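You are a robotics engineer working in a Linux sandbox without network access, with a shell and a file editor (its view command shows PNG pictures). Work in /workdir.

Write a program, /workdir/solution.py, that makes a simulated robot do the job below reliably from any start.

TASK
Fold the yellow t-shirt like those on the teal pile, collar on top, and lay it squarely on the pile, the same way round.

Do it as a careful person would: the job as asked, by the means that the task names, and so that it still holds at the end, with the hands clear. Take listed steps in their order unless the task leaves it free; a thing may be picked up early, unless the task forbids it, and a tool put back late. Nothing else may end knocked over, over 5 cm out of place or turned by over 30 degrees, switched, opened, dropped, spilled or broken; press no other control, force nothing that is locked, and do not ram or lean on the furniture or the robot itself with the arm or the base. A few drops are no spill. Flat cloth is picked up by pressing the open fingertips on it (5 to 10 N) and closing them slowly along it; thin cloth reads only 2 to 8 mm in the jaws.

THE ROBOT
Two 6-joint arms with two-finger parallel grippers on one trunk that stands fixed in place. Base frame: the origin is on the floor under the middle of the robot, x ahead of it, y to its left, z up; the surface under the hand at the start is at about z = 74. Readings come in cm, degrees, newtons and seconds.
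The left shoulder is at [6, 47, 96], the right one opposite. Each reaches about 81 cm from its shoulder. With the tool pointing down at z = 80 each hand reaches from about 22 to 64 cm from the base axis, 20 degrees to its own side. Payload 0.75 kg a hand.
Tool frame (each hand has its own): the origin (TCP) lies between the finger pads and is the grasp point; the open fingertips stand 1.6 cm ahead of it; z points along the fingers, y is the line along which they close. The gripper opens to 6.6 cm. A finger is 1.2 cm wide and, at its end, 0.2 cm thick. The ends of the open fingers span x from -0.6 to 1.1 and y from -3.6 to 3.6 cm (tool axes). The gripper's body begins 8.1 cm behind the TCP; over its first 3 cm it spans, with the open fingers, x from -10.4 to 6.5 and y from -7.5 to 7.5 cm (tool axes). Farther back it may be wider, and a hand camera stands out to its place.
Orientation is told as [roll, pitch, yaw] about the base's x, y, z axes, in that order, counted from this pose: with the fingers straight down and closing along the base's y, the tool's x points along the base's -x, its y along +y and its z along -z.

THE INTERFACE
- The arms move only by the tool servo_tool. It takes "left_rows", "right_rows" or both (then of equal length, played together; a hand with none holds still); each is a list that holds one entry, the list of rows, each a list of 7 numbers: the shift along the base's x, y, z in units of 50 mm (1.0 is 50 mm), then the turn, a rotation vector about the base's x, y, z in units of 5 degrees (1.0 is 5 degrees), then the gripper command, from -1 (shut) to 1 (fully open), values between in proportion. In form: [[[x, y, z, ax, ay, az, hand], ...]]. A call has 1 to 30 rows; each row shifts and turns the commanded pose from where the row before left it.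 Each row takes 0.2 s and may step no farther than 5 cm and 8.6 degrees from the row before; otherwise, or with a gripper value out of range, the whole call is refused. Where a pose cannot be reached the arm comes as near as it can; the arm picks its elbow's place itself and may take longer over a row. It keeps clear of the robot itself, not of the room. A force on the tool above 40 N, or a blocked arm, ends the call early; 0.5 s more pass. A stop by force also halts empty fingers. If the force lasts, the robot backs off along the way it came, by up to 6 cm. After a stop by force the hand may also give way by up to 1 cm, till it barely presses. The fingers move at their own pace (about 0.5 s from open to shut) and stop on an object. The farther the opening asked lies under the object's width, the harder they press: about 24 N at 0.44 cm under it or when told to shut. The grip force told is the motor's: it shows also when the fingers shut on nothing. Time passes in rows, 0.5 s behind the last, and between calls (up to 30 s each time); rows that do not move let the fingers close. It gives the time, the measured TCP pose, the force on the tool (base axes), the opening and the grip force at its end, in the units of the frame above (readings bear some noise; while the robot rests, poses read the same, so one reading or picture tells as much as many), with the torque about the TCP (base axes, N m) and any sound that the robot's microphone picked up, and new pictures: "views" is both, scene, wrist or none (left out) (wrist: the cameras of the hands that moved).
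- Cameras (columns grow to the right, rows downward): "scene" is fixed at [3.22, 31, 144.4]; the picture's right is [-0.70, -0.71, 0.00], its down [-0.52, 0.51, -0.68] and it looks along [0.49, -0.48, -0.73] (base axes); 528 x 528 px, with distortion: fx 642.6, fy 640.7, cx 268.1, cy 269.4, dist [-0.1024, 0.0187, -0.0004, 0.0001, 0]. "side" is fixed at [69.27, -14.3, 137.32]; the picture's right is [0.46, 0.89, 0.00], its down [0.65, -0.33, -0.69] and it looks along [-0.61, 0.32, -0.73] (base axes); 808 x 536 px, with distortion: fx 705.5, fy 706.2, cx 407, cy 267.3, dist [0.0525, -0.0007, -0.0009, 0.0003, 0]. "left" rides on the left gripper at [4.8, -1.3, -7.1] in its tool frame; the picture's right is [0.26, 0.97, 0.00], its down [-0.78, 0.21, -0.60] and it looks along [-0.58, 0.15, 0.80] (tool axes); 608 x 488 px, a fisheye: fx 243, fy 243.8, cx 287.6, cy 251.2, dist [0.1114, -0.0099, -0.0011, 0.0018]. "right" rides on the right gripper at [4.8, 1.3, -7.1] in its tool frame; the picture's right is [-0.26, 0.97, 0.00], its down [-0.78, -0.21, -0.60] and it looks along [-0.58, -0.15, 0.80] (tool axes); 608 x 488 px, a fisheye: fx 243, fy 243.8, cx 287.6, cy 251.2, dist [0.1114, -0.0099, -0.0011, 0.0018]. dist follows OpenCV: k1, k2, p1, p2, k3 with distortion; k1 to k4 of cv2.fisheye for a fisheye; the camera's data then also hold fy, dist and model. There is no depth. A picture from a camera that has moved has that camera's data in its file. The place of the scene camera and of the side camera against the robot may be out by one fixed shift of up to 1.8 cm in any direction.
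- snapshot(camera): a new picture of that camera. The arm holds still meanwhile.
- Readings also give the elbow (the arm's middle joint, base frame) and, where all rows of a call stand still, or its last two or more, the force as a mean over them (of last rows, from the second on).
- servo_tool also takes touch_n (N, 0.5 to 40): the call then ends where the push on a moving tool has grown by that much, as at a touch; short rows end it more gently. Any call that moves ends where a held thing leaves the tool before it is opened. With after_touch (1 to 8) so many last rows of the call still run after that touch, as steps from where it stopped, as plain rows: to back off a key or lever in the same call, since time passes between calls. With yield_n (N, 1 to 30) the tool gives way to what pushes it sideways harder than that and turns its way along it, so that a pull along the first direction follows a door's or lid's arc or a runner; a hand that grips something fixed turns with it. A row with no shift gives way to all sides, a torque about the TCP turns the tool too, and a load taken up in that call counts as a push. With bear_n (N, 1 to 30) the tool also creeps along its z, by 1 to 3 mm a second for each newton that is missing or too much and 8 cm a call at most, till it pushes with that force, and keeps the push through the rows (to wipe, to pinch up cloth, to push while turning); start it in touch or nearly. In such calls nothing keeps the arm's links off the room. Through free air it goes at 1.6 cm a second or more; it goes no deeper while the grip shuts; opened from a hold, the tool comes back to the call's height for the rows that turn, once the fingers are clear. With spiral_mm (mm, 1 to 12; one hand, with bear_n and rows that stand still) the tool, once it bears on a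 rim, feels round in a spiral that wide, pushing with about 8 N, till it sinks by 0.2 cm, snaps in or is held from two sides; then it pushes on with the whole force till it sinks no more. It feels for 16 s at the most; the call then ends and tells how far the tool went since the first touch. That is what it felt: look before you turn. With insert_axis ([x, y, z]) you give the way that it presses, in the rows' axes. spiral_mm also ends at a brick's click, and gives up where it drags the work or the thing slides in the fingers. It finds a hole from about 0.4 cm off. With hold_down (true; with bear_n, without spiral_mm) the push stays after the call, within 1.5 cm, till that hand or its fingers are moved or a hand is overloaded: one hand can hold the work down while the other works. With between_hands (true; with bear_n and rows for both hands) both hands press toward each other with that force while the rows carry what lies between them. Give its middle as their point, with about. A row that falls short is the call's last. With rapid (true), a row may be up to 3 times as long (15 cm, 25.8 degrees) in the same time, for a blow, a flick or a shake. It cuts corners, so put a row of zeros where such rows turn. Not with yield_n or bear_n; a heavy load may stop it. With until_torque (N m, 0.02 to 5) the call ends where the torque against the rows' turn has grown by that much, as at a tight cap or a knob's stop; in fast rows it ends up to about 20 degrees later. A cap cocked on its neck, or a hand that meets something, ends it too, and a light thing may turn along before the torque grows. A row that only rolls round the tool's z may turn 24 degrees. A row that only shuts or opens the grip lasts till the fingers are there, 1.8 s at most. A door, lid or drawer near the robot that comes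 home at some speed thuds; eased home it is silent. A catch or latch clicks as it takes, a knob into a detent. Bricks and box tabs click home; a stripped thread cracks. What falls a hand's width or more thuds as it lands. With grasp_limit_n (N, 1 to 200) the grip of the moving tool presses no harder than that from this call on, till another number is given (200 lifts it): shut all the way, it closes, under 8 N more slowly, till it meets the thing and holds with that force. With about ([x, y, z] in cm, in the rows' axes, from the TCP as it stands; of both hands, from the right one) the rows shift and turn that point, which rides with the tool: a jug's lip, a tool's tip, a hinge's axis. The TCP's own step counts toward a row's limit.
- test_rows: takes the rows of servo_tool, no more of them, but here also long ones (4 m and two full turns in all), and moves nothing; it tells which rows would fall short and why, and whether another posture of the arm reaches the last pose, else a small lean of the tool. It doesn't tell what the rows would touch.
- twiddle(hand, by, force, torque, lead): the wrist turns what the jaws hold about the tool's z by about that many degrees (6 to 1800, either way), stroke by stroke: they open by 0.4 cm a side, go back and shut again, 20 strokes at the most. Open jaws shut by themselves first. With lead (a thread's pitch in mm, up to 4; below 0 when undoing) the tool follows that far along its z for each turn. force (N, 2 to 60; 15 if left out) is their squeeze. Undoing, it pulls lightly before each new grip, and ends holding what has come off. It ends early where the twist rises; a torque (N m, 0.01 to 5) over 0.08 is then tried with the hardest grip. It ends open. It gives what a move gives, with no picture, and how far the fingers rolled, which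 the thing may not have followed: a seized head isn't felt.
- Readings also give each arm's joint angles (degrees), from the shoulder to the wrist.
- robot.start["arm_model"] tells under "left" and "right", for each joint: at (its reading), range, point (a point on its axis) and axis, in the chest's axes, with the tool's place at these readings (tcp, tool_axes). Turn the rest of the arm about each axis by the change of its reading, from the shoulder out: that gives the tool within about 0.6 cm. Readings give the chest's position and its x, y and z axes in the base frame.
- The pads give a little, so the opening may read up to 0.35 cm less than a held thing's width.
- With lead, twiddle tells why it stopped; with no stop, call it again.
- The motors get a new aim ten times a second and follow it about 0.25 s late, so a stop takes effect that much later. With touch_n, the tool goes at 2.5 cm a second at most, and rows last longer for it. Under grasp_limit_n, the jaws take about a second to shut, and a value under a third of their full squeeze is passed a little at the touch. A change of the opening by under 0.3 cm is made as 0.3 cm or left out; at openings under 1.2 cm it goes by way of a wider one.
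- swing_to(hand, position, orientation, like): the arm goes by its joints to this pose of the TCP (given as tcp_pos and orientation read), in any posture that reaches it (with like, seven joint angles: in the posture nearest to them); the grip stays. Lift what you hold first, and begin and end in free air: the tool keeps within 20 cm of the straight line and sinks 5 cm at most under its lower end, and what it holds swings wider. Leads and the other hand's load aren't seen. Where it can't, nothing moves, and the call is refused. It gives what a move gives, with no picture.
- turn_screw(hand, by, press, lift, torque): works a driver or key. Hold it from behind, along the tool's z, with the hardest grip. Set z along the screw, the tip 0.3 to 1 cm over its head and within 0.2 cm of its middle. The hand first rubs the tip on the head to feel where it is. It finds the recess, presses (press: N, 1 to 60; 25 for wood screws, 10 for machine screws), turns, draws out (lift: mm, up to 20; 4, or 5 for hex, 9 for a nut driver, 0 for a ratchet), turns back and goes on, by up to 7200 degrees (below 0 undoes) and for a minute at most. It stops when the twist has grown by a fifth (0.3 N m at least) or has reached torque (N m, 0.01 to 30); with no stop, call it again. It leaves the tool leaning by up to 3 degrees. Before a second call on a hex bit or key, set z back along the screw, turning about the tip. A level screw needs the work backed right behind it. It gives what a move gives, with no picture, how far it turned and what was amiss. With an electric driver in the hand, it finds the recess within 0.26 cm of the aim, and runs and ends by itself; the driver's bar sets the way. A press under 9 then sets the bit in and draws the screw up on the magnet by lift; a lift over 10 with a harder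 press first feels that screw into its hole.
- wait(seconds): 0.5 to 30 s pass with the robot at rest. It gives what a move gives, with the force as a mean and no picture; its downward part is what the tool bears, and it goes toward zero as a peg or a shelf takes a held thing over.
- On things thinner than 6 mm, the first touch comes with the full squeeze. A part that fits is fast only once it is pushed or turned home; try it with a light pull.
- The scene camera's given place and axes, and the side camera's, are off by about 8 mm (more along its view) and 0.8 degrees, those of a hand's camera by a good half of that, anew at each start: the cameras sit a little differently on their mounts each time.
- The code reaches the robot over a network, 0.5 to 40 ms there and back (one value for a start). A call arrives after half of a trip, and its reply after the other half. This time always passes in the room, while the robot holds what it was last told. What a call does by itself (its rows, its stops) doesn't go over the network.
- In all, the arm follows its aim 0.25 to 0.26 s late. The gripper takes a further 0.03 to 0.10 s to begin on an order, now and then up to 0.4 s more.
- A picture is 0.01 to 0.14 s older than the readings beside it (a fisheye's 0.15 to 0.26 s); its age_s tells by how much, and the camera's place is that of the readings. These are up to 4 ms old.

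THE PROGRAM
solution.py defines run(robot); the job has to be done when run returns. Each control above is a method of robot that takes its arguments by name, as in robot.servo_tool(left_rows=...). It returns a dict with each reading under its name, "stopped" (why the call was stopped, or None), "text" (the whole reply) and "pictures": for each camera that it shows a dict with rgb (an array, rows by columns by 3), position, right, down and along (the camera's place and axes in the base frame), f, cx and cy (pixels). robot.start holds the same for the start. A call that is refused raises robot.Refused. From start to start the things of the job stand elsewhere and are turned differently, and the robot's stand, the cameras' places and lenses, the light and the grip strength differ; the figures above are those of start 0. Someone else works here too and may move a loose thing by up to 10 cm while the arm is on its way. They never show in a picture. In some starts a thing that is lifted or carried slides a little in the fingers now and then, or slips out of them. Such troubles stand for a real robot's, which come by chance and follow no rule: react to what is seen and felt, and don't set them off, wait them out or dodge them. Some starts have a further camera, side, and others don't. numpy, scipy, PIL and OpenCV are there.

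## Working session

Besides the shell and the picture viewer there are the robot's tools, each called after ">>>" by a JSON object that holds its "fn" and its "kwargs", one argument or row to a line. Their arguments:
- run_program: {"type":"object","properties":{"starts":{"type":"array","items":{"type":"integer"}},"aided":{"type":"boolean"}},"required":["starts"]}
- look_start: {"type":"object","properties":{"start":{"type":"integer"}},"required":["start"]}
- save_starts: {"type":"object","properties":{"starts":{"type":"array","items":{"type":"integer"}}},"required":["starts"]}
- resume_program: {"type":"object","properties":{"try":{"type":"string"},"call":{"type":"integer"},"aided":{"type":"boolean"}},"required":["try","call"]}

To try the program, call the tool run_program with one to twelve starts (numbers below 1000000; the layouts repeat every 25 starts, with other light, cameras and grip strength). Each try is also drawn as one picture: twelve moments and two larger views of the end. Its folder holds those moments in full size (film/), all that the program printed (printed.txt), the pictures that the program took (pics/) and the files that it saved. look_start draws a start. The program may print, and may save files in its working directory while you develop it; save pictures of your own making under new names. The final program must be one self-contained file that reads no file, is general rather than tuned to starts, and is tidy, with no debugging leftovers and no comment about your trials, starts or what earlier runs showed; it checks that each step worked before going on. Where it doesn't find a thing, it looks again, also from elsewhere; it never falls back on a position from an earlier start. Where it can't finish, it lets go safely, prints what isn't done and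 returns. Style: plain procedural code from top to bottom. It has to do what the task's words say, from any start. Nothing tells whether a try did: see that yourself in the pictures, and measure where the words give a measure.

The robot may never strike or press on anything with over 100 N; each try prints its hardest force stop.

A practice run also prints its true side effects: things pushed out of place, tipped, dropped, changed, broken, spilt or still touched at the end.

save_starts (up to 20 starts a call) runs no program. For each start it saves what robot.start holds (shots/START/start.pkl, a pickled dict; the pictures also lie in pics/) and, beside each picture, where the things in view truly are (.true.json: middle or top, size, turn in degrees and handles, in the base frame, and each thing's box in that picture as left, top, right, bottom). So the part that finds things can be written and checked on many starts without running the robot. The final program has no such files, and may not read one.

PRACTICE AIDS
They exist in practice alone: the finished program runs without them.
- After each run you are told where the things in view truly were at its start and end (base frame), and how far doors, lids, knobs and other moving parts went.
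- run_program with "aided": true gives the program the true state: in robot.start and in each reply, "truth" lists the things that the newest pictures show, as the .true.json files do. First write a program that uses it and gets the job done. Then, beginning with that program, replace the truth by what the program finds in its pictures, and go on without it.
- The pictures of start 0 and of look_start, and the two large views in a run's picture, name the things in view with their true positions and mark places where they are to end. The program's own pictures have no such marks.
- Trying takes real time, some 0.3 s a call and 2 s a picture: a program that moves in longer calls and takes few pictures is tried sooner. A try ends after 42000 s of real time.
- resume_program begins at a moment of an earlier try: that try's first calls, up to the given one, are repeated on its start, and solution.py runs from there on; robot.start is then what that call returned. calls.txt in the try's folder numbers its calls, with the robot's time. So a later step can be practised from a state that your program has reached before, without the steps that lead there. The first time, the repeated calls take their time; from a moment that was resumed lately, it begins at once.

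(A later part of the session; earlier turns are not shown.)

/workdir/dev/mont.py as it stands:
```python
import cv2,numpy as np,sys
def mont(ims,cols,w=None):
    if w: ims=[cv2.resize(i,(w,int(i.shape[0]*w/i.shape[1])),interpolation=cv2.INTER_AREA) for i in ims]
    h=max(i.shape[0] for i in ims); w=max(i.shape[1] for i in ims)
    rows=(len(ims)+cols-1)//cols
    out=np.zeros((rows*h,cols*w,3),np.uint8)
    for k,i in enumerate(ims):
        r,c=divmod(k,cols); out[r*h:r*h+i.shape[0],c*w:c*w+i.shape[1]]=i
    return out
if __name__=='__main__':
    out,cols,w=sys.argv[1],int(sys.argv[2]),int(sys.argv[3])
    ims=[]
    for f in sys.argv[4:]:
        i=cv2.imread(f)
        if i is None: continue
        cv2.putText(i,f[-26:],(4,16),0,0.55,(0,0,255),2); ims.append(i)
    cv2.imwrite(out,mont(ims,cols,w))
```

>>> {"fn": "run_program", "kwargs": {
  "starts": [4,1,19,20,15,18,21,3],
  "aided": true
}}

```text
start 4: the program ran to its end; ended at 204 s after 155 calls; force stops 0; side effects: none; picture: runs/023_start4/film.png
truly, at the start (base frame, cm): yellow t-shirt middle [42.1, 5.8, 74.2], its own corners (two of the hem, then the upper outer ends) [[18.8, -10.7, 74.2], [19.1, 22.6, 74.2], [53.8, 30.9, 74.3], [53.4, -19.5, 74.3]], the middle of its top edge [62.4, 5.6, 74.2], 100% lying open; folded teal t-shirt middle [35.4, -31.5, 77.1], turned -99.0 degrees; folded teal t-shirt middle [36.3, -33.0, 75.0], turned -101.0 degrees
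truly, at the end (base frame, cm): yellow t-shirt middle [37.9, -23.2, 77.3], its own corners (two of the hem, then the upper outer ends) [[46.4, -8.0, 75.7], [49.2, -16.1, 76.2], [34.6, -39.6, 78.3], [36.0, -15.7, 74.9]], the middle of its top edge [44.1, -27.5, 79.6], 35% lying open; folded teal t-shirt middle [35.3, -32.7, 77.1], turned -103.0 degrees; folded teal t-shirt middle [36.3, -33.1, 75.0], turned -102.0 degrees

start 1: the program ran to its end; ended at 230 s after 171 calls; force stops 0; side effects: none; picture: runs/023_start1/film.png
truly, at the start (base frame, cm): yellow t-shirt middle [42.6, 10.3, 74.2], its own corners (two of the hem, then the upper outer ends) [[18.4, -4.8, 74.2], [20.6, 28.4, 74.2], [55.7, 34.7, 74.3], [52.4, -15.7, 74.3]], the middle of its top edge [62.8, 8.9, 74.2], 100% lying open; folded teal t-shirt middle [49.2, -30.9, 77.1], turned -86.0 degrees; folded teal t-shirt middle [50.6, -31.5, 75.0], turned -89.0 degrees
truly, at the end (base frame, cm): yellow t-shirt middle [52.0, -34.1, 79.1], its own corners (two of the hem, then the upper outer ends) [[64.4, -29.3, 75.2], [63.5, -36.6, 76.1], [54.8, -36.8, 78.9], [52.5, -28.4, 79.7]], the middle of its top edge [60.7, -36.5, 78.7], 27% lying open; folded teal t-shirt middle [49.2, -31.0, 77.1], turned -86.0 degrees; folded teal t-shirt middle [50.6, -31.5, 75.0], turned -89.0 degrees

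start 19: the program ran to its end; ended at 82 s after 68 calls; force stops 0; side effects: none; picture: runs/023_start19/film.png
truly, at the start (base frame, cm): yellow t-shirt middle [43.1, 13.5, 74.2], its own corners (two of the hem, then the upper outer ends) [[21.9, -5.6, 74.2], [18.3, 27.5, 74.2], [51.7, 39.8, 74.3], [57.3, -10.4, 74.3]], the middle of its top edge [63.3, 15.7, 74.2], 100% lying open; folded teal t-shirt middle [35.7, -31.8, 77.1], turned -55.0 degrees; folded teal t-shirt middle [36.9, -32.2, 75.0], turned -58.0 degrees
truly, at the end (base frame, cm): yellow t-shirt middle [42.9, 6.7, 74.2], its own corners (two of the hem, then the upper outer ends) [[23.6, -13.6, 74.2], [17.4, 19.2, 74.2], [50.4, 33.3, 74.2], [57.9, -16.2, 74.1]], the middle of its top edge [62.6, 9.6, 74.2], 100% lying open; folded teal t-shirt middle [35.7, -31.8, 77.1], turned -55.0 degrees; folded teal t-shirt middle [36.9, -32.2, 75.0], turned -58.0 degrees

start 20: the program ran to its end; ended at 214 s after 158 calls; force stops 0; side effects: none; picture: runs/023_start20/film.png
truly, at the start (base frame, cm): yellow t-shirt middle [43.5, 4.5, 74.2], its own corners (two of the hem, then the upper outer ends) [[20.2, -11.9, 74.2], [20.5, 21.4, 74.2], [55.3, 29.6, 74.3], [54.7, -20.9, 74.3]], the middle of its top edge [63.8, 4.3, 74.2], 100% lying open
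truly, at the end (base frame, cm): yellow t-shirt middle [50.9, -34.8, 78.5], its own corners (two of the hem, then the upper outer ends) [[51.7, -21.0, 75.2], [56.8, -22.6, 75.1], [53.6, -35.6, 78.3], [56.0, -32.1, 79.5]], the middle of its top edge [60.5, -37.8, 79.5], 34% lying open; folded teal t-shirt middle [50.8, -39.6, 77.1], turned -70.0 degrees; folded teal t-shirt middle [52.1, -39.7, 75.0], turned -71.0 degrees

start 15: the program ran to its end; ended at 232 s after 169 calls; force stops 0; side effects: none; picture: runs/023_start15/film.png
truly, at the start (base frame, cm): yellow t-shirt middle [42.1, -0.4, 74.2], its own corners (two of the hem, then the upper outer ends) [[20.0, -18.4, 74.2], [18.0, 14.9, 74.2], [52.1, 25.5, 74.3], [55.1, -24.9, 74.3]], the middle of its top edge [62.4, 0.8, 74.2], 100% lying open; folded teal t-shirt middle [36.6, -46.7, 77.1], turned -110.0 degrees; folded teal t-shirt middle [37.2, -47.5, 75.0], turned -112.0 degrees
truly, at the end (base frame, cm): yellow t-shirt middle [37.2, -44.9, 79.2], its own corners (two of the hem, then the upper outer ends) [[50.5, -40.8, 78.5], [50.2, -46.4, 78.1], [38.6, -54.4, 78.3], [38.7, -37.4, 78.9]], the middle of its top edge [44.1, -49.3, 79.1], 32% lying open; folded teal t-shirt middle [36.6, -46.7, 77.1], turned -110.0 degrees; folded teal t-shirt middle [37.2, -47.5, 75.0], turned -112.0 degrees

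start 18: the program ran to its end; ended at 229 s after 169 calls; force stops 0; side effects: none; picture: runs/023_start18/film.png
truly, at the start (base frame, cm): yellow t-shirt middle [45.0, 8.8, 74.2], its own corners (two of the hem, then the upper outer ends) [[19.9, -4.8, 74.2], [24.2, 28.3, 74.2], [59.6, 32.4, 74.3], [53.2, -17.7, 74.3]], the middle of its top edge [65.1, 6.2, 74.2], 100% lying open; folded teal t-shirt middle [46.6, -31.8, 77.1], turned -108.0 degrees; folded teal t-shirt middle [47.2, -32.7, 75.0], turned -110.0 degrees
truly, at the end (base frame, cm): yellow t-shirt middle [49.0, -37.7, 78.5], its own corners (two of the hem, then the upper outer ends) [[60.8, -41.2, 74.7], [56.8, -47.1, 75.4], [47.5, -45.5, 77.1], [54.0, -37.6, 77.9]], the middle of its top edge [52.5, -45.1, 78.4], 30% lying open; folded teal t-shirt middle [44.9, -32.3, 77.1], turned 163.0 degrees; folded teal t-shirt middle [46.7, -32.6, 75.0], turned -117.0 degrees

start 21: the program ran to its end; ended at 196 s after 149 calls; force stops 0; side effects: none; picture: runs/023_start21/film.png
truly, at the start (base frame, cm): yellow t-shirt middle [43.9, 4.4, 74.2], its own corners (two of the hem, then the upper outer ends) [[19.0, -9.5, 74.2], [22.8, 23.6, 74.2], [58.2, 28.2, 74.3], [52.4, -22.0, 74.3]], the middle of its top edge [64.1, 2.1, 74.2], 100% lying open; folded teal t-shirt middle [35.8, -42.1, 77.1], turned -80.0 degrees; folded teal t-shirt middle [37.2, -42.0, 75.0], turned -82.0 degrees
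truly, at the end (base frame, cm): yellow t-shirt middle [37.9, -40.4, 79.5], its own corners (two of the hem, then the upper outer ends) [[48.4, -34.9, 77.5], [49.7, -38.4, 75.9], [38.3, -46.9, 80.1], [38.3, -32.3, 79.3]], the middle of its top edge [45.0, -37.7, 78.8], 27% lying open; folded teal t-shirt middle [35.8, -42.1, 77.1], turned -80.0 degrees; folded teal t-shirt middle [37.2, -42.0, 75.0], turned -82.0 degrees

start 3: the program ran to its end; ended at 197 s after 150 calls; force stops 0; side effects: none; picture: runs/023_start3/film.png
truly, at the start (base frame, cm): yellow t-shirt middle [42.7, 1.3, 74.2], its own corners (two of the hem, then the upper outer ends) [[19.2, -14.9, 74.2], [19.9, 18.4, 74.2], [54.7, 26.3, 74.3], [53.7, -24.2, 74.3]], the middle of its top edge [63.0, 0.9, 74.2], 100% lying open; folded teal t-shirt middle [42.5, -36.6, 77.1], turned -91.0 degrees; folded teal t-shirt middle [43.6, -37.5, 75.0], turned -94.0 degrees
truly, at the end (base frame, cm): yellow t-shirt middle [43.5, -38.1, 79.4], its own corners (two of the hem, then the upper outer ends) [[55.3, -28.0, 78.6], [56.3, -38.8, 76.3], [43.0, -40.4, 79.6], [42.3, -28.9, 78.3]], the middle of its top edge [51.5, -38.6, 79.1], 29% lying open; folded teal t-shirt middle [42.5, -36.6, 77.1], turned -91.0 degrees; folded teal t-shirt middle [43.6, -37.5, 75.0], turned -94.0 degrees
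```

```bash
cd /workdir; for s in 4 1 19 20 15 18 21 3; do echo "== $s"; grep -E "HELD|TROUBLE|SLIDE|PACKET|COURSE|stopped|out of reach|leant" runs/023_start$s/log.txt | sed "s/array//g; s/np.float64//g; s/'//g" | cut -c1-190; done; python3 dev/mont.py /tmp/m.png 7 228 runs/023_start{4,1,20,15,18,21,3}/top2_1.png;  python3 dev/mont.py /tmp/m2.png 7 228 runs/023_start{4,1,20,15,18,21,3}/packet1.png runs/023_start{4,1,20,15,18,21,3}/end1.png
```

```text
== 4
HELD {right: (0.31, [50.4, -14.7]), left: (0.27, [22.0, -8.1])}
SLIDE [18.91  5.86 -1.02] [20.5 -3.8  0. ]
HELD {left: (0.43, [51.2, 17.3]), right: (0.0, [22.0, 10.2])}
HELD {right: (0.23, [22.0, 10.1])}
HELD {left: (0.35, [57.6, 4.9]), right: (0.0, [57.1, -9.5])}
HELD {right: (0.31, [57.7, -7.1])}
PACKET packet1 {frame: ([ 38.3 ,  -0.95, 185.69]), size: ([21.13, 21.55]), miss: (2.2606717168965758)}
HELD {right: (0.2, [43.6, 7.7])}
COURSE [34.71 -6.77 45.88] [39.18 -2.17 45.88] [ 39.18  -2.17 -85.38] [ 41.11 -26.09 -85.38] [  41.11  -26.09 -135.38]
PACKET seen1 {frame: ([ 39.96, -22.67,  -1.69]), size: ([15.3 , 33.79]), miss: (2.6962027998538023)} rel [2.54 8.66] 6.3
PACKET end1 {frame: ([ 39.72, -25.43, -15.07]), size: ([11.8 , 34.39]), miss: (2.7055622445750305)} rel [2.69 5.9 ] -7.1
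== 1
SLIDE [19.47 11.77 -4.1 ] [20.53  6.8  -0.1 ]
HELD {right: (0.3, [52.0, -14.2]), left: (0.22, [22.0, -8.3])}
SLIDE [20.46  4.85  2.6 ] [20.5 -3.8  0. ]
HELD {left: (0.3, [50.9, 17.6]), right: (0.18, [22.0, 10.6])}
HELD {left: (0.0, [56.5, 7.0]), right: (0.18, [59.3, -8.9])}
HELD {left: (0.0, [55.6, 6.6])}
HELD {left: (0.37, [58.0, 3.7])}
PACKET packet1 {frame: ([ 38.28,  -2.43, 184.26]), size: ([21.61, 19.57]), miss: (1.337816162753138)}
HELD {right: (0.18, [45.9, 5.9])}
COURSE [34.45 -6.64 38.05] [39.99 -2.3  38.05] [ 39.99  -2.3  -62.56] [ 52.9  -27.15 -62.56] [  52.9   -27.15 -132.56]
PACKET seen1 {frame: ([ 52.29, -35.25,  -0.43]), size: ([16.84, 20.83]), miss: (1.8365812087887674)} rel [ 2.96 -4.12] -4.4
PACKET end1 {frame: ([ 52.24, -34.24,   0.23]), size: ([18.31, 18.92]), miss: (1.9384814036286357)} rel [ 2.98 -3.11] -3.7
== 19
SLIDE [20.32 11.22  6.42] [20.5   3.8   2.42]
SLIDE [18.97  0.9  17.45] [20.5   3.8  13.45]
   TEXT 50 1 None right hand out of reach, approached as far as the arm can: row 1 (row 1: the arm would meet the robots body; short by 0.4 cm and 0.0 degrees)
   TEXT 51 1 None right hand out of reach, approached as far as the arm can: row 1 (row 1: the arm would meet the robots body; short by 1.7 cm and 1.0 degrees)
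SLIDE [20.34  3.29 12.99] [20.5   3.8   8.99]
TROUBLE the shirt could not be drawn within reach
== 20
HELD {right: (0.3, [51.0, -16.7]), left: (0.22, [22.0, -10.2])}
SLIDE [19.57  3.35  0.33] [20.5 -3.8  0. ]
HELD {left: (0.44, [51.3, 17.6]), right: (0.18, [22.0, 10.5])}
HELD {left: (0.0, [56.9, 6.8]), right: (0.0, [57.3, -11.5])}
HELD {left: (0.41, [56.8, 5.6]), right: (0.0, [57.4, -9.9])}
HELD {right: (0.37, [57.6, -8.3])}
PACKET packet1 {frame: ([ 36.12,   0.91, 185.93]), size: ([19.27, 25.34]), miss: (2.845153075206268)}
HELD {right: (0.3, [39.5, 8.5])}
COURSE [32.57 -7.06 -3.52] [49.26 -8.09 -3.52] [ 49.26  -8.09 -83.04] [ 52.05 -30.92 -83.04] [ 52.05 -30.92 -98.04]
PACKET seen1 {frame: ([ 51.63, -33.82,   8.98]), size: ([17.62, 32.12]), miss: (1.9669679715987751)} rel [2.89 5.02] -13.0
PACKET end1 {frame: ([ 51.3 , -36.68,  12.08]), size: ([17.47, 22.71]), miss: (2.75425217517411)} rel [1.51 2.49] -9.9
== 15
SLIDE [19.68 -2.35  2.55] [20.5  -4.29  0.  ]
HELD {left: (0.46, [50.8, 17.0]), right: (0.27, [22.0, 10.1])}
SLIDE [19.14 -3.48  0.64] [20.5  3.8  0. ]
HELD {right: (0.42, [51.5, -17.4]), left: (0.3, [22.0, -10.1])}
HELD {left: (0.23, [58.5, 11.1]), right: (0.0, [56.5, -6.2])}
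HELD {right: (0.0, [58.5, -4.2])}
HELD {right: (0.23, [57.3, -4.1])}
PACKET packet1 {frame: ([ 37.91,   2.97, 180.47]), size: ([21.46, 21.59]), miss: (1.6848406683250086)}
HELD {right: (0.23, [46.3, 12.2])}
COURSE [ 34.88  -0.39 -43.35] [ 65.75 -29.53 -43.35] [  65.75  -29.53 -147.95] [  40.33  -45.46 -147.95] [  40.33  -45.46 -152.95]
PACKET seen1 {frame: ([ 38.01, -46.68,  -5.62]), size: ([20.76, 25.11]), miss: (1.2979784447537588)} rel [1.31 1.38] 14.8
PACKET end1 {frame: ([ 37.83, -46.05,  -7.3 ]), size: ([21.64, 21.9 ]), miss: (1.82885394036736)} rel [0.93 1.91] 13.1
== 18
SLIDE [22.22 11.29 -6.73] [21.29  5.05 -2.73]
HELD {right: (0.31, [50.8, -17.8]), left: (0.24, [22.0, -9.6])}
SLIDE [20.75  4.04 -2.73] [20.5 -3.8  0. ]
HELD {left: (0.29, [51.8, 17.2]), right: (0.0, [22.0, 10.9])}
HELD {right: (0.2, [22.0, 10.9])}
HELD {left: (0.33, [57.5, 4.6]), right: (0.0, [56.6, -11.1])}
HELD {right: (0.24, [56.9, -8.6])}
PACKET packet1 {frame: ([ 37.64,  -1.11, 175.94]), size: ([21.45, 23.35]), miss: (2.0805922679740934)}
HELD {right: (0.29, [46.7, 5.7])}
COURSE [33.12 -4.53 37.74] [38.19 -0.61 37.74] [ 38.19  -0.61 -64.81] [ 51.81 -29.57 -64.81] [  51.81  -29.57 -154.81]
PACKET seen1 {frame: ([ 48.25, -35.65, -42.7 ]), size: ([14.56, 18.39]), miss: (1.489296336838539)} rel [ 2.53 -3.09] -26.6
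PACKET end1 {frame: ([ 48.68, -37.39, -46.8 ]), size: ([16.83, 21.72]), miss: (1.6999891121258097)} rel [ 3.42 -4.64] -30.7
== 21
HELD {right: (0.39, [49.3, -17.5]), left: (0.32, [22.0, -7.4])}
SLIDE [20.44  6.23 -6.73] [20.5  -3.8  -2.73]
HELD {left: (0.39, [52.4, 16.6]), right: (0.23, [22.2, 10.4])}
HELD {left: (0.05, [58.5, 3.9]), right: (0.0, [56.6, -11.5])}
HELD {left: (0.25, [57.7, 3.4]), right: (0.28, [57.0, -10.1])}
PACKET packet1 {frame: ([ 38.13,  -2.35, 178.65]), size: ([20.98, 18.84]), miss: (2.3312300071861554)}
   TEXT 129 7 stopped in row 4 (right hand): the held thing left the tool; the commanded pose is now the measured one stopped in row 4 (right hand): the held thing left the tool; the command
HELD {right: (0.18, [46.1, 3.0])}
COURSE [ 31.95  -6.51 -19.22] [ 58.12 -15.63 -19.22] [  58.12  -15.63 -128.36] [  41.36  -36.8  -128.36] [  41.36  -36.8  -133.36]
PACKET seen1 {frame: ([ 38.02, -40.47,   6.77]), size: ([17.91, 25.98]), miss: (1.2828484145655028)} rel [2.08 1.36] -4.6
PACKET end1 {frame: ([ 38.4 , -41.37,   7.28]), size: ([18.58, 20.73]), miss: (2.3331488953900266)} rel [2.28 0.41] -4.1
== 3
HELD {right: (0.43, [49.3, -19.9]), left: (0.25, [22.0, -12.8])}
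SLIDE [17.92  1.21 -2.63] [20.5 -3.8  0. ]
HELD {left: (0.4, [49.6, 17.8]), right: (0.0, [22.0, 9.6])}
HELD {right: (0.29, [22.0, 9.8])}
HELD {left: (0.22, [56.7, 5.5]), right: (0.29, [56.7, -8.8])}
PACKET packet1 {frame: ([ 36.73,  -2.35, 183.02]), size: ([21.73, 20.48]), miss: (2.1072945381233126)}
HELD {right: (0.29, [45.0, 4.9])}
COURSE [32.25 -6.29 -2.84] [50.05 -7.17 -2.84] [ 50.05  -7.17 -97.75] [ 46.54 -32.93 -97.75] [  46.54  -32.93 -142.75]
PACKET seen1 {frame: ([ 44.23, -38.69,  -5.13]), size: ([19.5 , 22.64]), miss: (1.4262763463414294)} rel [ 2.47 -2.1 ] -4.1
PACKET end1 {frame: ([ 43.58, -37.94,  -6.99]), size: ([19.38, 21.23]), miss: (1.9767620086585895)} rel [ 1.81 -1.37] -5.9
```

View /tmp/m.png

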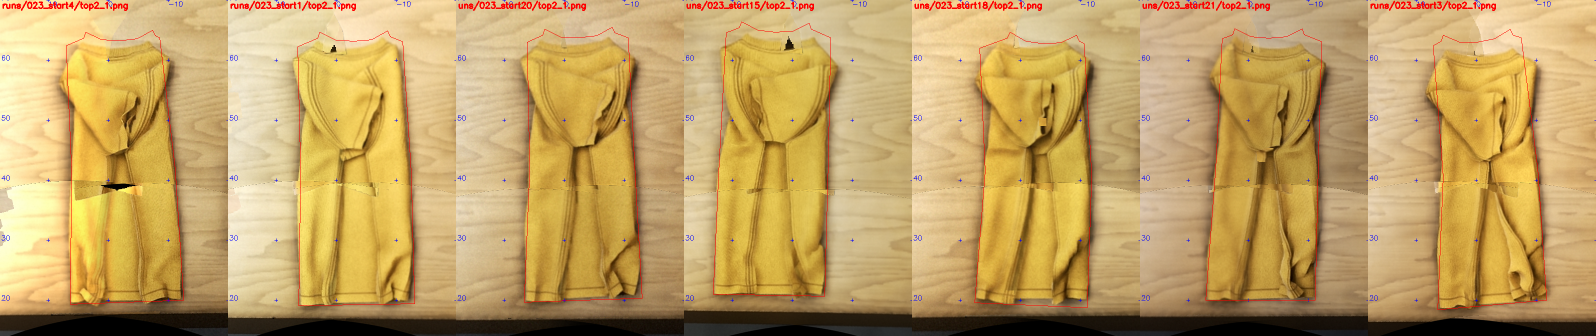

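View /tmp/m2.png

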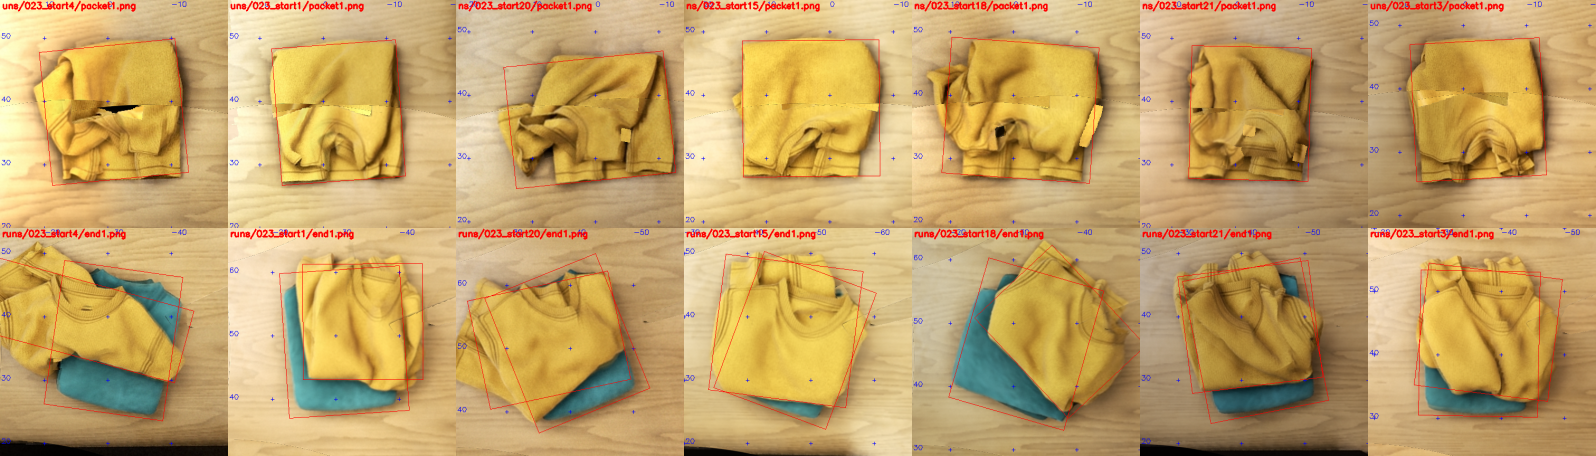

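```bash
cd /workdir
sed -n 1,75p dev/e10.py | cut -c1-220; python3 dev/mont.py /tmp/m.png 8 200 runs/023_start{4,1,20,15,18,21,3}/top1_1.png runs/023_start19/top0_2.png runs/020_start*/top1.png
```

```text
import json
def runno(): return int(os.getcwd().split('/')[-1].split('_')[0])
def true_pile():
    for cam in ('scene', 'right', 'side'):
        try: t = json.load(open(f'/workdir/shots/{variant() % 25}/pics/000_{cam}.true.json'))['things']
        except FileNotFoundError: continue
        for a in t:
            if 'teal' in a['name'] and a['centre'][2] > 76: return np.array([*a['centre'][:2], (a['yaw'] + 180) % 180 - 90])
def pinch(rig, grips, slide, force=7, peek=False):
    move(rig, {h: [changed(p, z=p[2] + 6), changed(p, z=p[2] + 2.0)] for h, p in grips.items()})
    move(rig, {h: [changed(p, z=p[2] + 0.2)] for h, p in grips.items()}, pace=1.0)
    press = dict(bear_n=force, insert_axis=[0, 0, -1])
    play(rig, {h: np.array([[0] * 6 + [grip_command(p[6])]] * 5) for h, p in grips.items()}, **press)
    if peek:
        for h in grips: rig['robot'].snapshot(camera=h)
    n = 6
    play(rig, {h: np.array([[*slide[h] / n / 5, 0, 0, 0, 0, grip_command(o)] for o in np.linspace(p[6], 0, n + 1)[1:]] + [[0] * 6 + [-1]]) for h, p in grips.items()}, **press)
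    for h, p in grips.items():
        rig[h]['place'] = changed(np.r_[fingertips(rig, h), p[3:]], opening=0)
    move(rig, {h: [changed(rig[h]['place'], z=rig[h]['place'][2] + 3.5)] for h in grips}, pace=1.8)
    for h in grips: rig[h]['place'][:3] = fingertips(rig, h)
    if peek:
        for h in grips: rig['robot'].snapshot(camera=h)
    return min(rig['now'][h + '_opening'] for h in grips) > 0.06
def both(rig, tag=''):
    for cam in ('scene', 'side'):
        try: r = rig['robot'].snapshot(camera=cam)
        except rig['robot'].Refused: continue
        if cam == 'scene':
          for t in r.get('truth') or []:
            if 'yellow' in t['name']: log('  truth', tag, CALLS[0], t['centre'], t['top_z'], t['own_corners'], t['neck'])
          teal = [(t['centre'][:2], t['yaw'] + 90) for t in r.get('truth') or [] if 'teal' in t['name']]
          if teal: log('  teal', teal)
def dubins_right(a0, h0, a1, h1, r0, r1, step=1.0):
    c0 = a0 + r0 * direction(h0 - 90); c1 = a1 + r1 * direction(h1 - 90); D = np.linalg.norm(c1 - c0)
    hm = bearing(c1 - c0) + np.degrees(np.arcsin((r1 - r0) / D))
    out = [(c0 + r0 * direction(h + 90), h) for h in np.linspace(h0, hm, int(abs(h0 - hm) / 6) + 2)]
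    p, q = out[-1][0], c1 + r1 * direction(hm + 90)
    out += [(p + (q - p) * k, hm) for k in np.linspace(0, 1, int(np.linalg.norm(q - p) / 2) + 2)[1:]]
    out += [(c1 + r1 * direction(h + 90), h) for h in np.linspace(hm, h1, int(abs(h1 - hm) / 6) + 2)[1:]]
    return out
BOX = np.array([[1, 1], [1, -1], [-1, -1], [-1, 1]]) * [11.45, 9.45]
HAND = {1: 'left', -1: 'right'}
def clear(rig, z=88):
    low = {h: [changed(rig[h]['place'], z=z)] for h in HANDS if rig[h]['place'][2] < z - 3}
    if low: move(rig, low)
def survey(rig):
    clear(rig)
    return look_from(rig, {'left': np.array([29, 15, 97, 0, -3, 0, 6.6]), 'right': np.array([51, -11, 97, 10, 8, 0, 6.6])}) + look_from(rig, {'left': np.array([51, 11, 97, -10, 8, 0, 6.6]), 'right': np.array([29, -15, 97
def relocate(rig, shirt, views, name=None):
    shirt['frame'], shirt['folds'], miss = locate_shirt(rig, views, shirt['half'], shirt['frame'], shirt['folds'])
    log('FIT', name, shirt['frame'], shirt['folds'], round(miss, 1))
    if name: top_view(rig, views, name, xr=(14, 68), yr=(-20, 20) if len(shirt['folds']) == 2 else (-20, 34), s=12, polys=[to_table(shirt['frame'], folded_outline(shirt['half'], shirt['folds']))])
def begin(robot):
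    rig = {'robot': Spy(robot), 'now': robot.start, **{h: make_arm(robot.start, h) for h in HANDS}}
    views = []
    for spot in SURVEY:
        views += look_from(rig, mirrored(*spot))
    frame = rough_shirt_frame(patch_of(rig, views, 'yellow', CLOTH))
    frame, half, miss = calibrate(rig, views, frame)
    log('calib', frame, half[6] / HALF_SHIRT[6], miss)
    shirt = {'frame': frame, 'half': half, 'folds': {}}
    save(rig, 'calib', shirt=shirt, views=views)
    return rig, shirt
def slide_shirt(rig, shirt, goal):
    frame = shirt['frame']; s = 1 if to_table(goal, [20, 0])[1] > to_table(frame, [20, 0])[1] else -1
    v = 5.5 if s in shirt['folds'] else 10
    spots = {HAND[-s]: (np.array([9, s * v]), s * 85), HAND[s]: (np.array([39, s * v]), -s * 25)}
    starts = {}
    for h, (spot, heading) in spots.items():
        a, b = to_table(frame, spot), to_table(goal, spot)
        lean = max(lean_to_reach(rig, h, [*p, CLOTH, heading, 0, 0, 0])[4] for p in (a, b))
        starts[h] = np.array([*a, CLOTH, heading, lean, 0, 0])
    clear(rig)
    move(rig, {h: [changed(p, z=88), changed(p, z=77)] for h, p in starts.items()})
```

View /tmp/m.png

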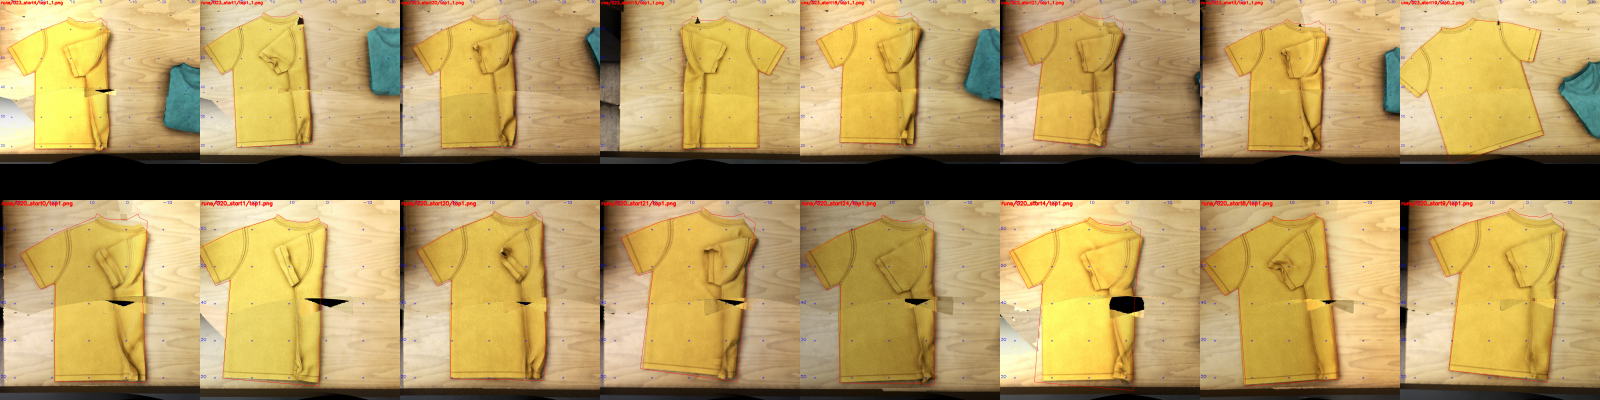

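```bash
cd /workdir && sed -n 76,127p dev/e10.py | cut -c1-240; python3 - <<'EOF'
import cv2, numpy as np, glob
rows=[]
A=[cv2.imread(f'runs/023_start{s}/top1_1.png')[24:,216:648] for s in (4,1,20,18,21,3)]
B=[cv2.imread(f'runs/020_start{s}/top1.png')[:,216:648] for s in (0,1,20,21,24,9)]
im=np.vstack([np.hstack([a[:620] for a in A]),np.hstack([b[:620] for b in B])])
cv2.imwrite('/tmp/m.png',cv2.resize(im,None,fx=.62,fy=.62,interpolation=cv2.INTER_AREA))
EOF
```

```text
    move(rig, {h: [changed(p, z=CLOTH + 0.3)] for h, p in starts.items()}, pace=1.2)
    press = dict(bear_n=4, insert_axis=[0, 0, -1])
    play(rig, {h: np.array([[0] * 6 + [-1]] * 3) for h in starts}, **press)
    way = {h: to_table(goal, spots[h][0]) - fingertips(rig, h)[:2] for h in starts}
    n = int(max(np.linalg.norm(w) for w in way.values()) / 1.2) + 2
    play(rig, {h: np.array([[*(w * (1 + 0.6 / np.linalg.norm(w))) / n / 5, 0, 0, 0, 0, -1]] * n) for h, w in way.items()}, **press)
    for h in starts: log('slid', h, fingertips(rig, h)[:2] - to_table(goal, spots[h][0])); rig[h]['place'][:3] = fingertips(rig, h)
    move(rig, {h: [changed(rig[h]['place'], z=86)] for h in starts})
    shirt['frame'] = np.array(goal, float)

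# hem: heading, depth, end heading, push, fold ; cuff: share toward tip, depth, push, fold
VARIANTS = {4: (45, 2.2, 10, 2.0, 11.0, 0.5, 2.2, 2.5, 11.5), 20: (45, 2.6, 10, 2.0, 11.0, 0.7, 2.6, 2.0, 11.5),
            21: (45, 2.2, 45, 2.0, 11.0, 0.7, 2.2, 2.5, 11.5), 9: (60, 1.9, 20, 2.0, 11.0, 0.5, 2.6, 2.0, 11.5),
            1: (45, 1.8, 0, 1.0, 10.5, 0.6, 2.0, 1.0, 11.0), 24: (45, 2.6, 0, 3.0, 11.5, 0.6, 2.4, 3.5, 12.0),
            0: (60, 2.3, 20, 1.0, 10.5, 0.6, 2.4, 1.0, 11.0), 8: (45, 2.2, 0, 0.0, 10.0, 0.6, 2.4, 0.0, 10.5)}

def fold_side(rig, shirt, s):
    hh, hd, he, hpush, hfold, share, d, push, fold = VARIANTS[variant()]
    same, other = HAND[s], HAND[-s]; half = shirt['half']; m = np.array([1, s])
    a = bearing(half[CUFF_HIGH] - half[CUFF_LOW]); inward = direction(a - 90); op = d + 1
    across = direction(-90 - hh); hop = (hd + 0.7) / np.cos(np.radians(hh)) if hh < 55 else 4.2
    held = {same: share * half[CUFF_HIGH] + (1 - share) * half[CUFF_LOW] + d * inward, other: np.array([1.0, half[HEM][1] - hd])}
    slide = {same: inward * op / 2, other: across * hop / 2}
    def grips_at(frame):
        held[other][0] = 1.0
        while to_table(frame, (held[other] - slide[other]) * m)[0] < 22.7 + (hh - 45) * 0.1: held[other][0] += 0.1
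        return {h: lean_to_reach(rig, h, [*to_table(frame, (held[h] - slide[h]) * m), CLOTH, *pose]) for h, pose in
                ((same, (frame[2] + s * a, 20 * (s > 0), 0, op)), (other, (-s * hh, -25, 0, hop)))}
    clear(rig)
    views = look_from(rig, {h: changed(p, z=90) for h, p in grips_at(shirt['frame']).items()})
    relocate(rig, shirt, views); frame = shirt['frame']; grips = grips_at(frame)
    ok = pinch(rig, grips, {h: to_table(frame, slide[h] * m) - frame[:2] for h in grips}, peek=True); log('HELD', s, ok, [rig['now'][h + '_opening'] for h in (other, same)], held[other])
    folds = {same: fold, other: hfold}
    def at(h, phi):
        u, v = held[h]; r = v - folds[h]; f = np.radians(phi); k = np.clip((phi - 30) / 120, 0, 1)
        z = CLOTH + 0.85 * (v - 9.5) * np.sin(f) + (1.5 + 0.6 * (h == same and len(shirt['folds']))) * phi / 180 + 0.5 * (1 - phi / 180)
        end = (frame[2] - s * a, 15) if h == same else (-s * he, -20 if he < 40 else -25)
        return np.array([*to_table(frame, [u, s * (folds[h] + r * np.cos(f))]), z, *(grips[h][3:5] * (1 - k) + k * np.array(end)), 0, 0])
    move(rig, {h: [at(h, p) for p in (30, 50, 70, 90, 110, 130, 150)] for h in grips}, pace=2.5)
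    move(rig, {h: [at(h, p) for p in (165, 180)] for h in grips}, pace=1.5)
    for h in (other, same): rig['robot'].snapshot(camera=h)
    fw = {h: np.r_[-s * direction(frame[2] + 90) * p, np.zeros(5)] for h, p in ((same, push), (other, hpush))}
    move(rig, {h: [changed(rig[h]['place'] + fw[h] * k, opening=o) for k, o in ((0.3, 1.3), (0.7, 2.6), (1, 2.6))] + [changed(rig[h]['place'] + fw[h], opening=2.6, z=86)] for h in grips}, pace=3)
    shirt['folds'][s] = np.full(3, 9.3)

def run(robot):
    rig, shirt = begin(robot)
    fold_side(rig, shirt, -1)
    relocate(rig, shirt, survey(rig), 'top1'); watch(rig, 'one'); save(rig, 'one', shirt=shirt)
    slide_shirt(rig, shirt, np.array([20.5, -3.8, 0]))
    fold_side(rig, shirt, 1)
    views = survey(rig); relocate(rig, shirt, views, 'top2'); watch(rig, 'end'); save(rig, 'strip', shirt=shirt, views=views)
```

View /tmp/m.png

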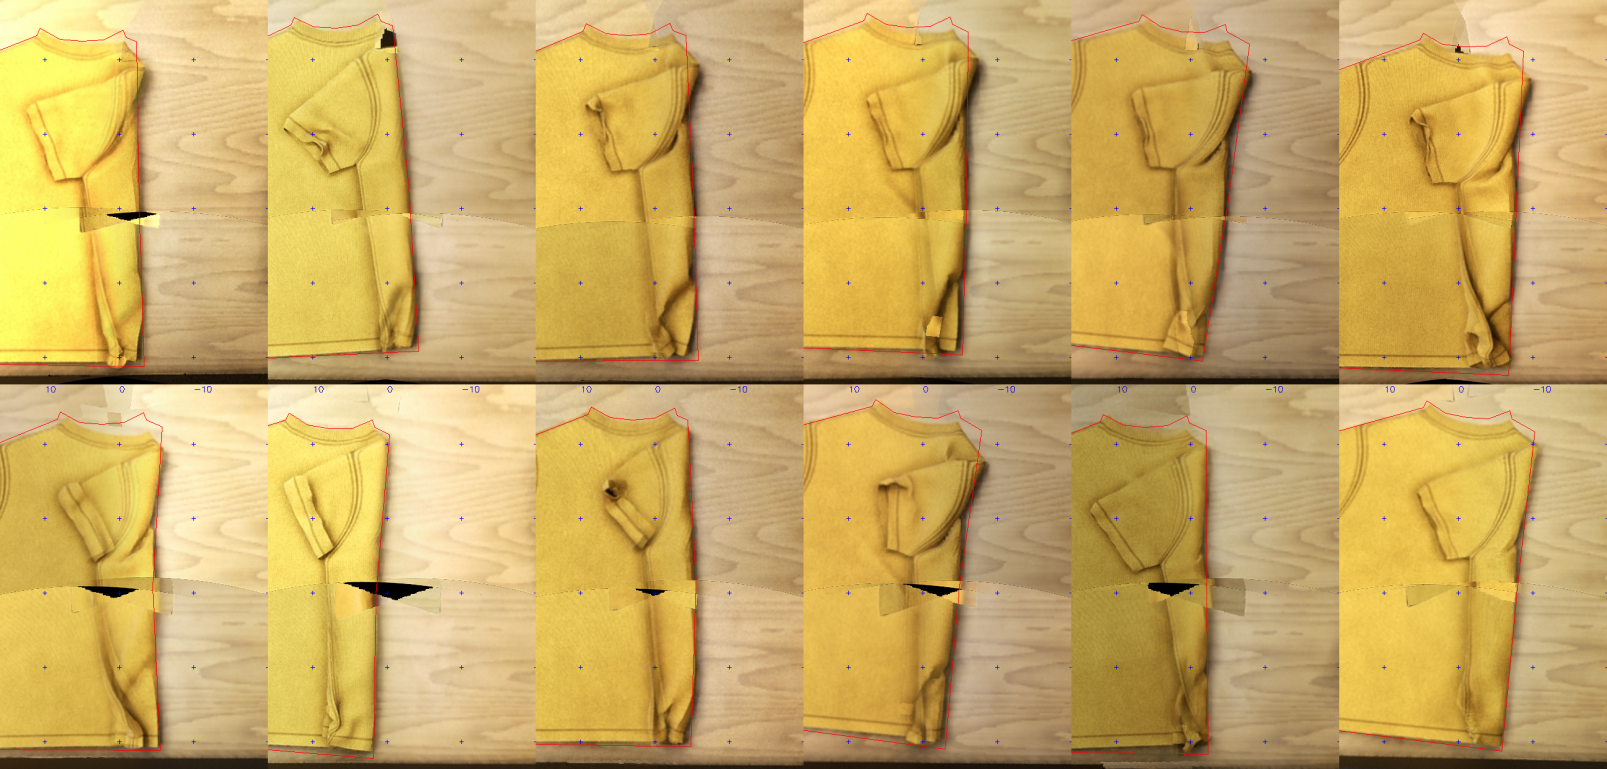

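```bash
cd /workdir
for s in 19 1; do grep -A12 -m1 SLIDE runs/023_start$s/log.txt | grep -v TEXT | sed -n 4,13p | cut -c1-150; done; grep -c . runs/023_start4/log.txt; for s in 4 20 3; do grep -m1 -B4 "^HELD" runs/023_start$s/log.txt | cut -c1-140; done
```

```text
#34 t=37.9 real=51 l [ 30.4   2.3  87.  -85.    0.    0.    0. ] d=[ 0.2 -0.2 -0.5] F=[-3.3, 7.6, -0.1] o=0.0 g=24.4 
#34 t=37.9 real=51 r [60.2  5.6 87.  25.  47.   0.   0. ] d=[ 0.  -0.4 -0.4] F=[-5.3, -7.6, 0.8] o=0.0 g=24.0 
#35 t=39.0 real=53 l [ 30.3   2.5  76.2 -85.    0.    0.    0. ] d=[-0.3  0.4  0.1] F=[1.4, -2.2, 1.1] o=0.0 g=23.9 
#35 t=39.0 real=53 r [60.   5.5 76.2 25.  47.   0.   0. ] d=[0.7 1.  7.4] F=[1.6, 1.0, 2.3] o=0.0 g=24.4 
#36 t=39.9 real=61 l [ 30.3   2.5  74.4 -85.    0.    0.    0. ] d=[ 0.1 -0.4  0.5] F=[-4.1, 6.7, 5.8] o=0.0 g=24.7 
#36 t=39.9 real=61 r [60.   5.5 74.4 25.  47.   0.   0. ] d=[0.8 1.3 9.7] F=[-2.0, -3.6, 0.9] o=0.0 g=23.7 
#37 t=41.4 real=84 l [ 30.3   2.5  74.4 -85.    0.    0.    0. ] d=[ 0.1 -0.4  0.5] F=[-3.3, 6.8, 6.1] o=0.0 g=24.4 bear
#37 t=41.4 real=84 r [60.   5.5 74.4 25.  47.   0.   0. ] d=[1.1 1.4 9.7] F=[-1.4, -1.3, 2.1] o=0.0 g=24.2 bear
#38 t=44.2 real=142 l [ 30.3   2.5  74.4 -85.    0.    0.    0. ] d=[ 0.4 -8.6  0.4] F=[-4.6, 10.9, 6.0] o=0.0 g=23.7 bear
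#38 t=44.2 real=142 r [60.   5.5 74.4 25.  47.   0.   0. ] d=[ -1.  -10.3   3.4] F=[5.4, 3.1, -4.2] o=0.0 g=24.1 bear
#34 t=37.9 real=52 l [ 27.7   1.2  87.  -85.    0.    0.    0. ] d=[-0.5  0.5 -0.2] F=[-3.0, 5.8, -0.1] o=0.0 g=23.1 
#34 t=37.9 real=52 r [57.7 -1.  87.  25.  34.   0.   0. ] d=[-0.3 -0.3 -0.8] F=[-7.1, -7.3, 0.3] o=0.0 g=23.1 
#35 t=39.1 real=54 l [ 27.6   1.4  76.2 -85.    0.    0.    0. ] d=[-0.  -0.2 -0.4] F=[0.9, -1.3, 1.0] o=0.0 g=22.8 
#35 t=39.1 real=54 r [57.5 -1.2 76.2 25.  34.   0.   0. ] d=[-0.1 -0.   0.4] F=[1.1, 1.2, 2.2] o=0.0 g=22.9 
#36 t=40.0 real=67 l [ 27.6   1.4  74.4 -85.    0.    0.    0. ] d=[0.  0.  0.3] F=[-0.2, -1.6, 5.1] o=0.0 g=23.5 
#36 t=40.0 real=67 r [57.5 -1.2 74.4 25.  34.   0.   0. ] d=[0.  0.2 0.5] F=[-8.1, -7.1, 5.9] o=0.0 g=23.2 
#37 t=41.6 real=104 l [ 27.6   1.4  74.4 -85.    0.    0.    0. ] d=[0.  0.  0.3] F=[-1.1, -0.7, 6.7] o=0.0 g=23.1 bear
#37 t=41.6 real=104 r [57.5 -1.2 74.4 25.  34.   0.   0. ] d=[0.1 0.3 0.6] F=[-6.9, -7.3, 7.4] o=0.0 g=23.1 bear
#38 t=43.3 real=143 l [ 27.6   1.4  74.4 -85.    0.    0.    0. ] d=[ 2.3 -4.6  0.2] F=[-3.4, 8.2, 6.1] o=0.0 g=23.2 bear
#38 t=43.3 real=143 r [57.5 -1.2 74.4 25.  34.   0.   0. ] d=[ 2.1 -1.3  0.6] F=[3.5, 5.8, 7.8] o=0.0 g=23.7 bear
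194
#40 t=42.3 real=152 r [ 49.1 -16.5  74.4 -32.3   0.    0.    3.7] d=[ 1.4  1.4 -0.3] F=[-5.9, -5.8, 9.7] o=0.31 g=31.8 bear
#40 t=42.3 real=152 l [ 23.3  -9.1  74.4  45.  -25.    0.    4. ] d=[-0.7  0.5  0.1] F=[4.8, -8.3, 9.3] o=0.27 g=32.0 bear
#41 t=43.2 real=177 r [ 50.4 -15.1  77.5 -32.3   0.    0.    0. ] d=[-0.3  0.  -1.2] F=[0.1, 0.8, -3.2] o=0.31 g=31.9 
#41 t=43.2 real=177 l [ 22.5  -8.6  77.5  45.  -25.    0.    0. ] d=[-0.6  1.1 -1.3] F=[-0.8, 1.5, -2.5] o=0.27 g=32.6 
HELD {'right': (0.31, [50.4, -14.7]), 'left': (0.27, [22.0, -8.1])}
#40 t=43.5 real=157 r [ 49.6 -18.5  74.4 -32.4   0.    0.    3.7] d=[ 1.1  1.3 -0.1] F=[-7.0, -6.6, 9.7] o=0.55 g=3.4 bear
#40 t=43.5 real=157 l [ 23.3 -11.2  74.4  45.  -25.    0.    4. ] d=[-0.9  0.3 -0. ] F=[5.2, -8.8, 8.1] o=0.22 g=33.0 bear
#41 t=45.0 real=194 r [ 51.  -17.1  77.5 -32.4   0.    0.    0. ] d=[-0.4  0.2 -1.1] F=[-0.7, -0.7, -2.9] o=0.3 g=33.0 
#41 t=45.0 real=194 l [ 22.5 -10.9  77.5  45.  -25.    0.    0. ] d=[-0.5  0.8 -1.3] F=[1.4, -1.5, -2.6] o=0.22 g=32.8 
HELD {'right': (0.3, [51.0, -16.7]), 'left': (0.22, [22.0, -10.2])}
#40 t=41.7 real=138 r [ 47.9 -21.6  74.4 -33.4   0.    0.    3.7] d=[ 1.8  1.7 -0.1] F=[-6.0, -4.7, 8.9] o=0.47 g=5.4 bear
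#40 t=41.7 real=138 l [ 23.7 -13.8  74.4  51.7 -32.    0.    4.7] d=[-0.8  0.6 -0.2] F=[6.4, -10.0, 8.2] o=0.29 g=23.9 bear
#41 t=42.6 real=164 r [ 49.3 -20.   77.5 -33.4   0.    0.    0. ] d=[-0.7 -0.  -1.2] F=[4.4, 2.2, -2.4] o=0.43 g=4.6 
#41 t=42.6 real=164 l [ 22.5 -13.2  77.5  51.7 -32.    0.    0. ] d=[-0.9  1.2 -2. ] F=[4.4, -5.9, -2.3] o=0.25 g=24.1 
HELD {'right': (0.43, [49.3, -19.9]), 'left': (0.25, [22.0, -12.8])}
```

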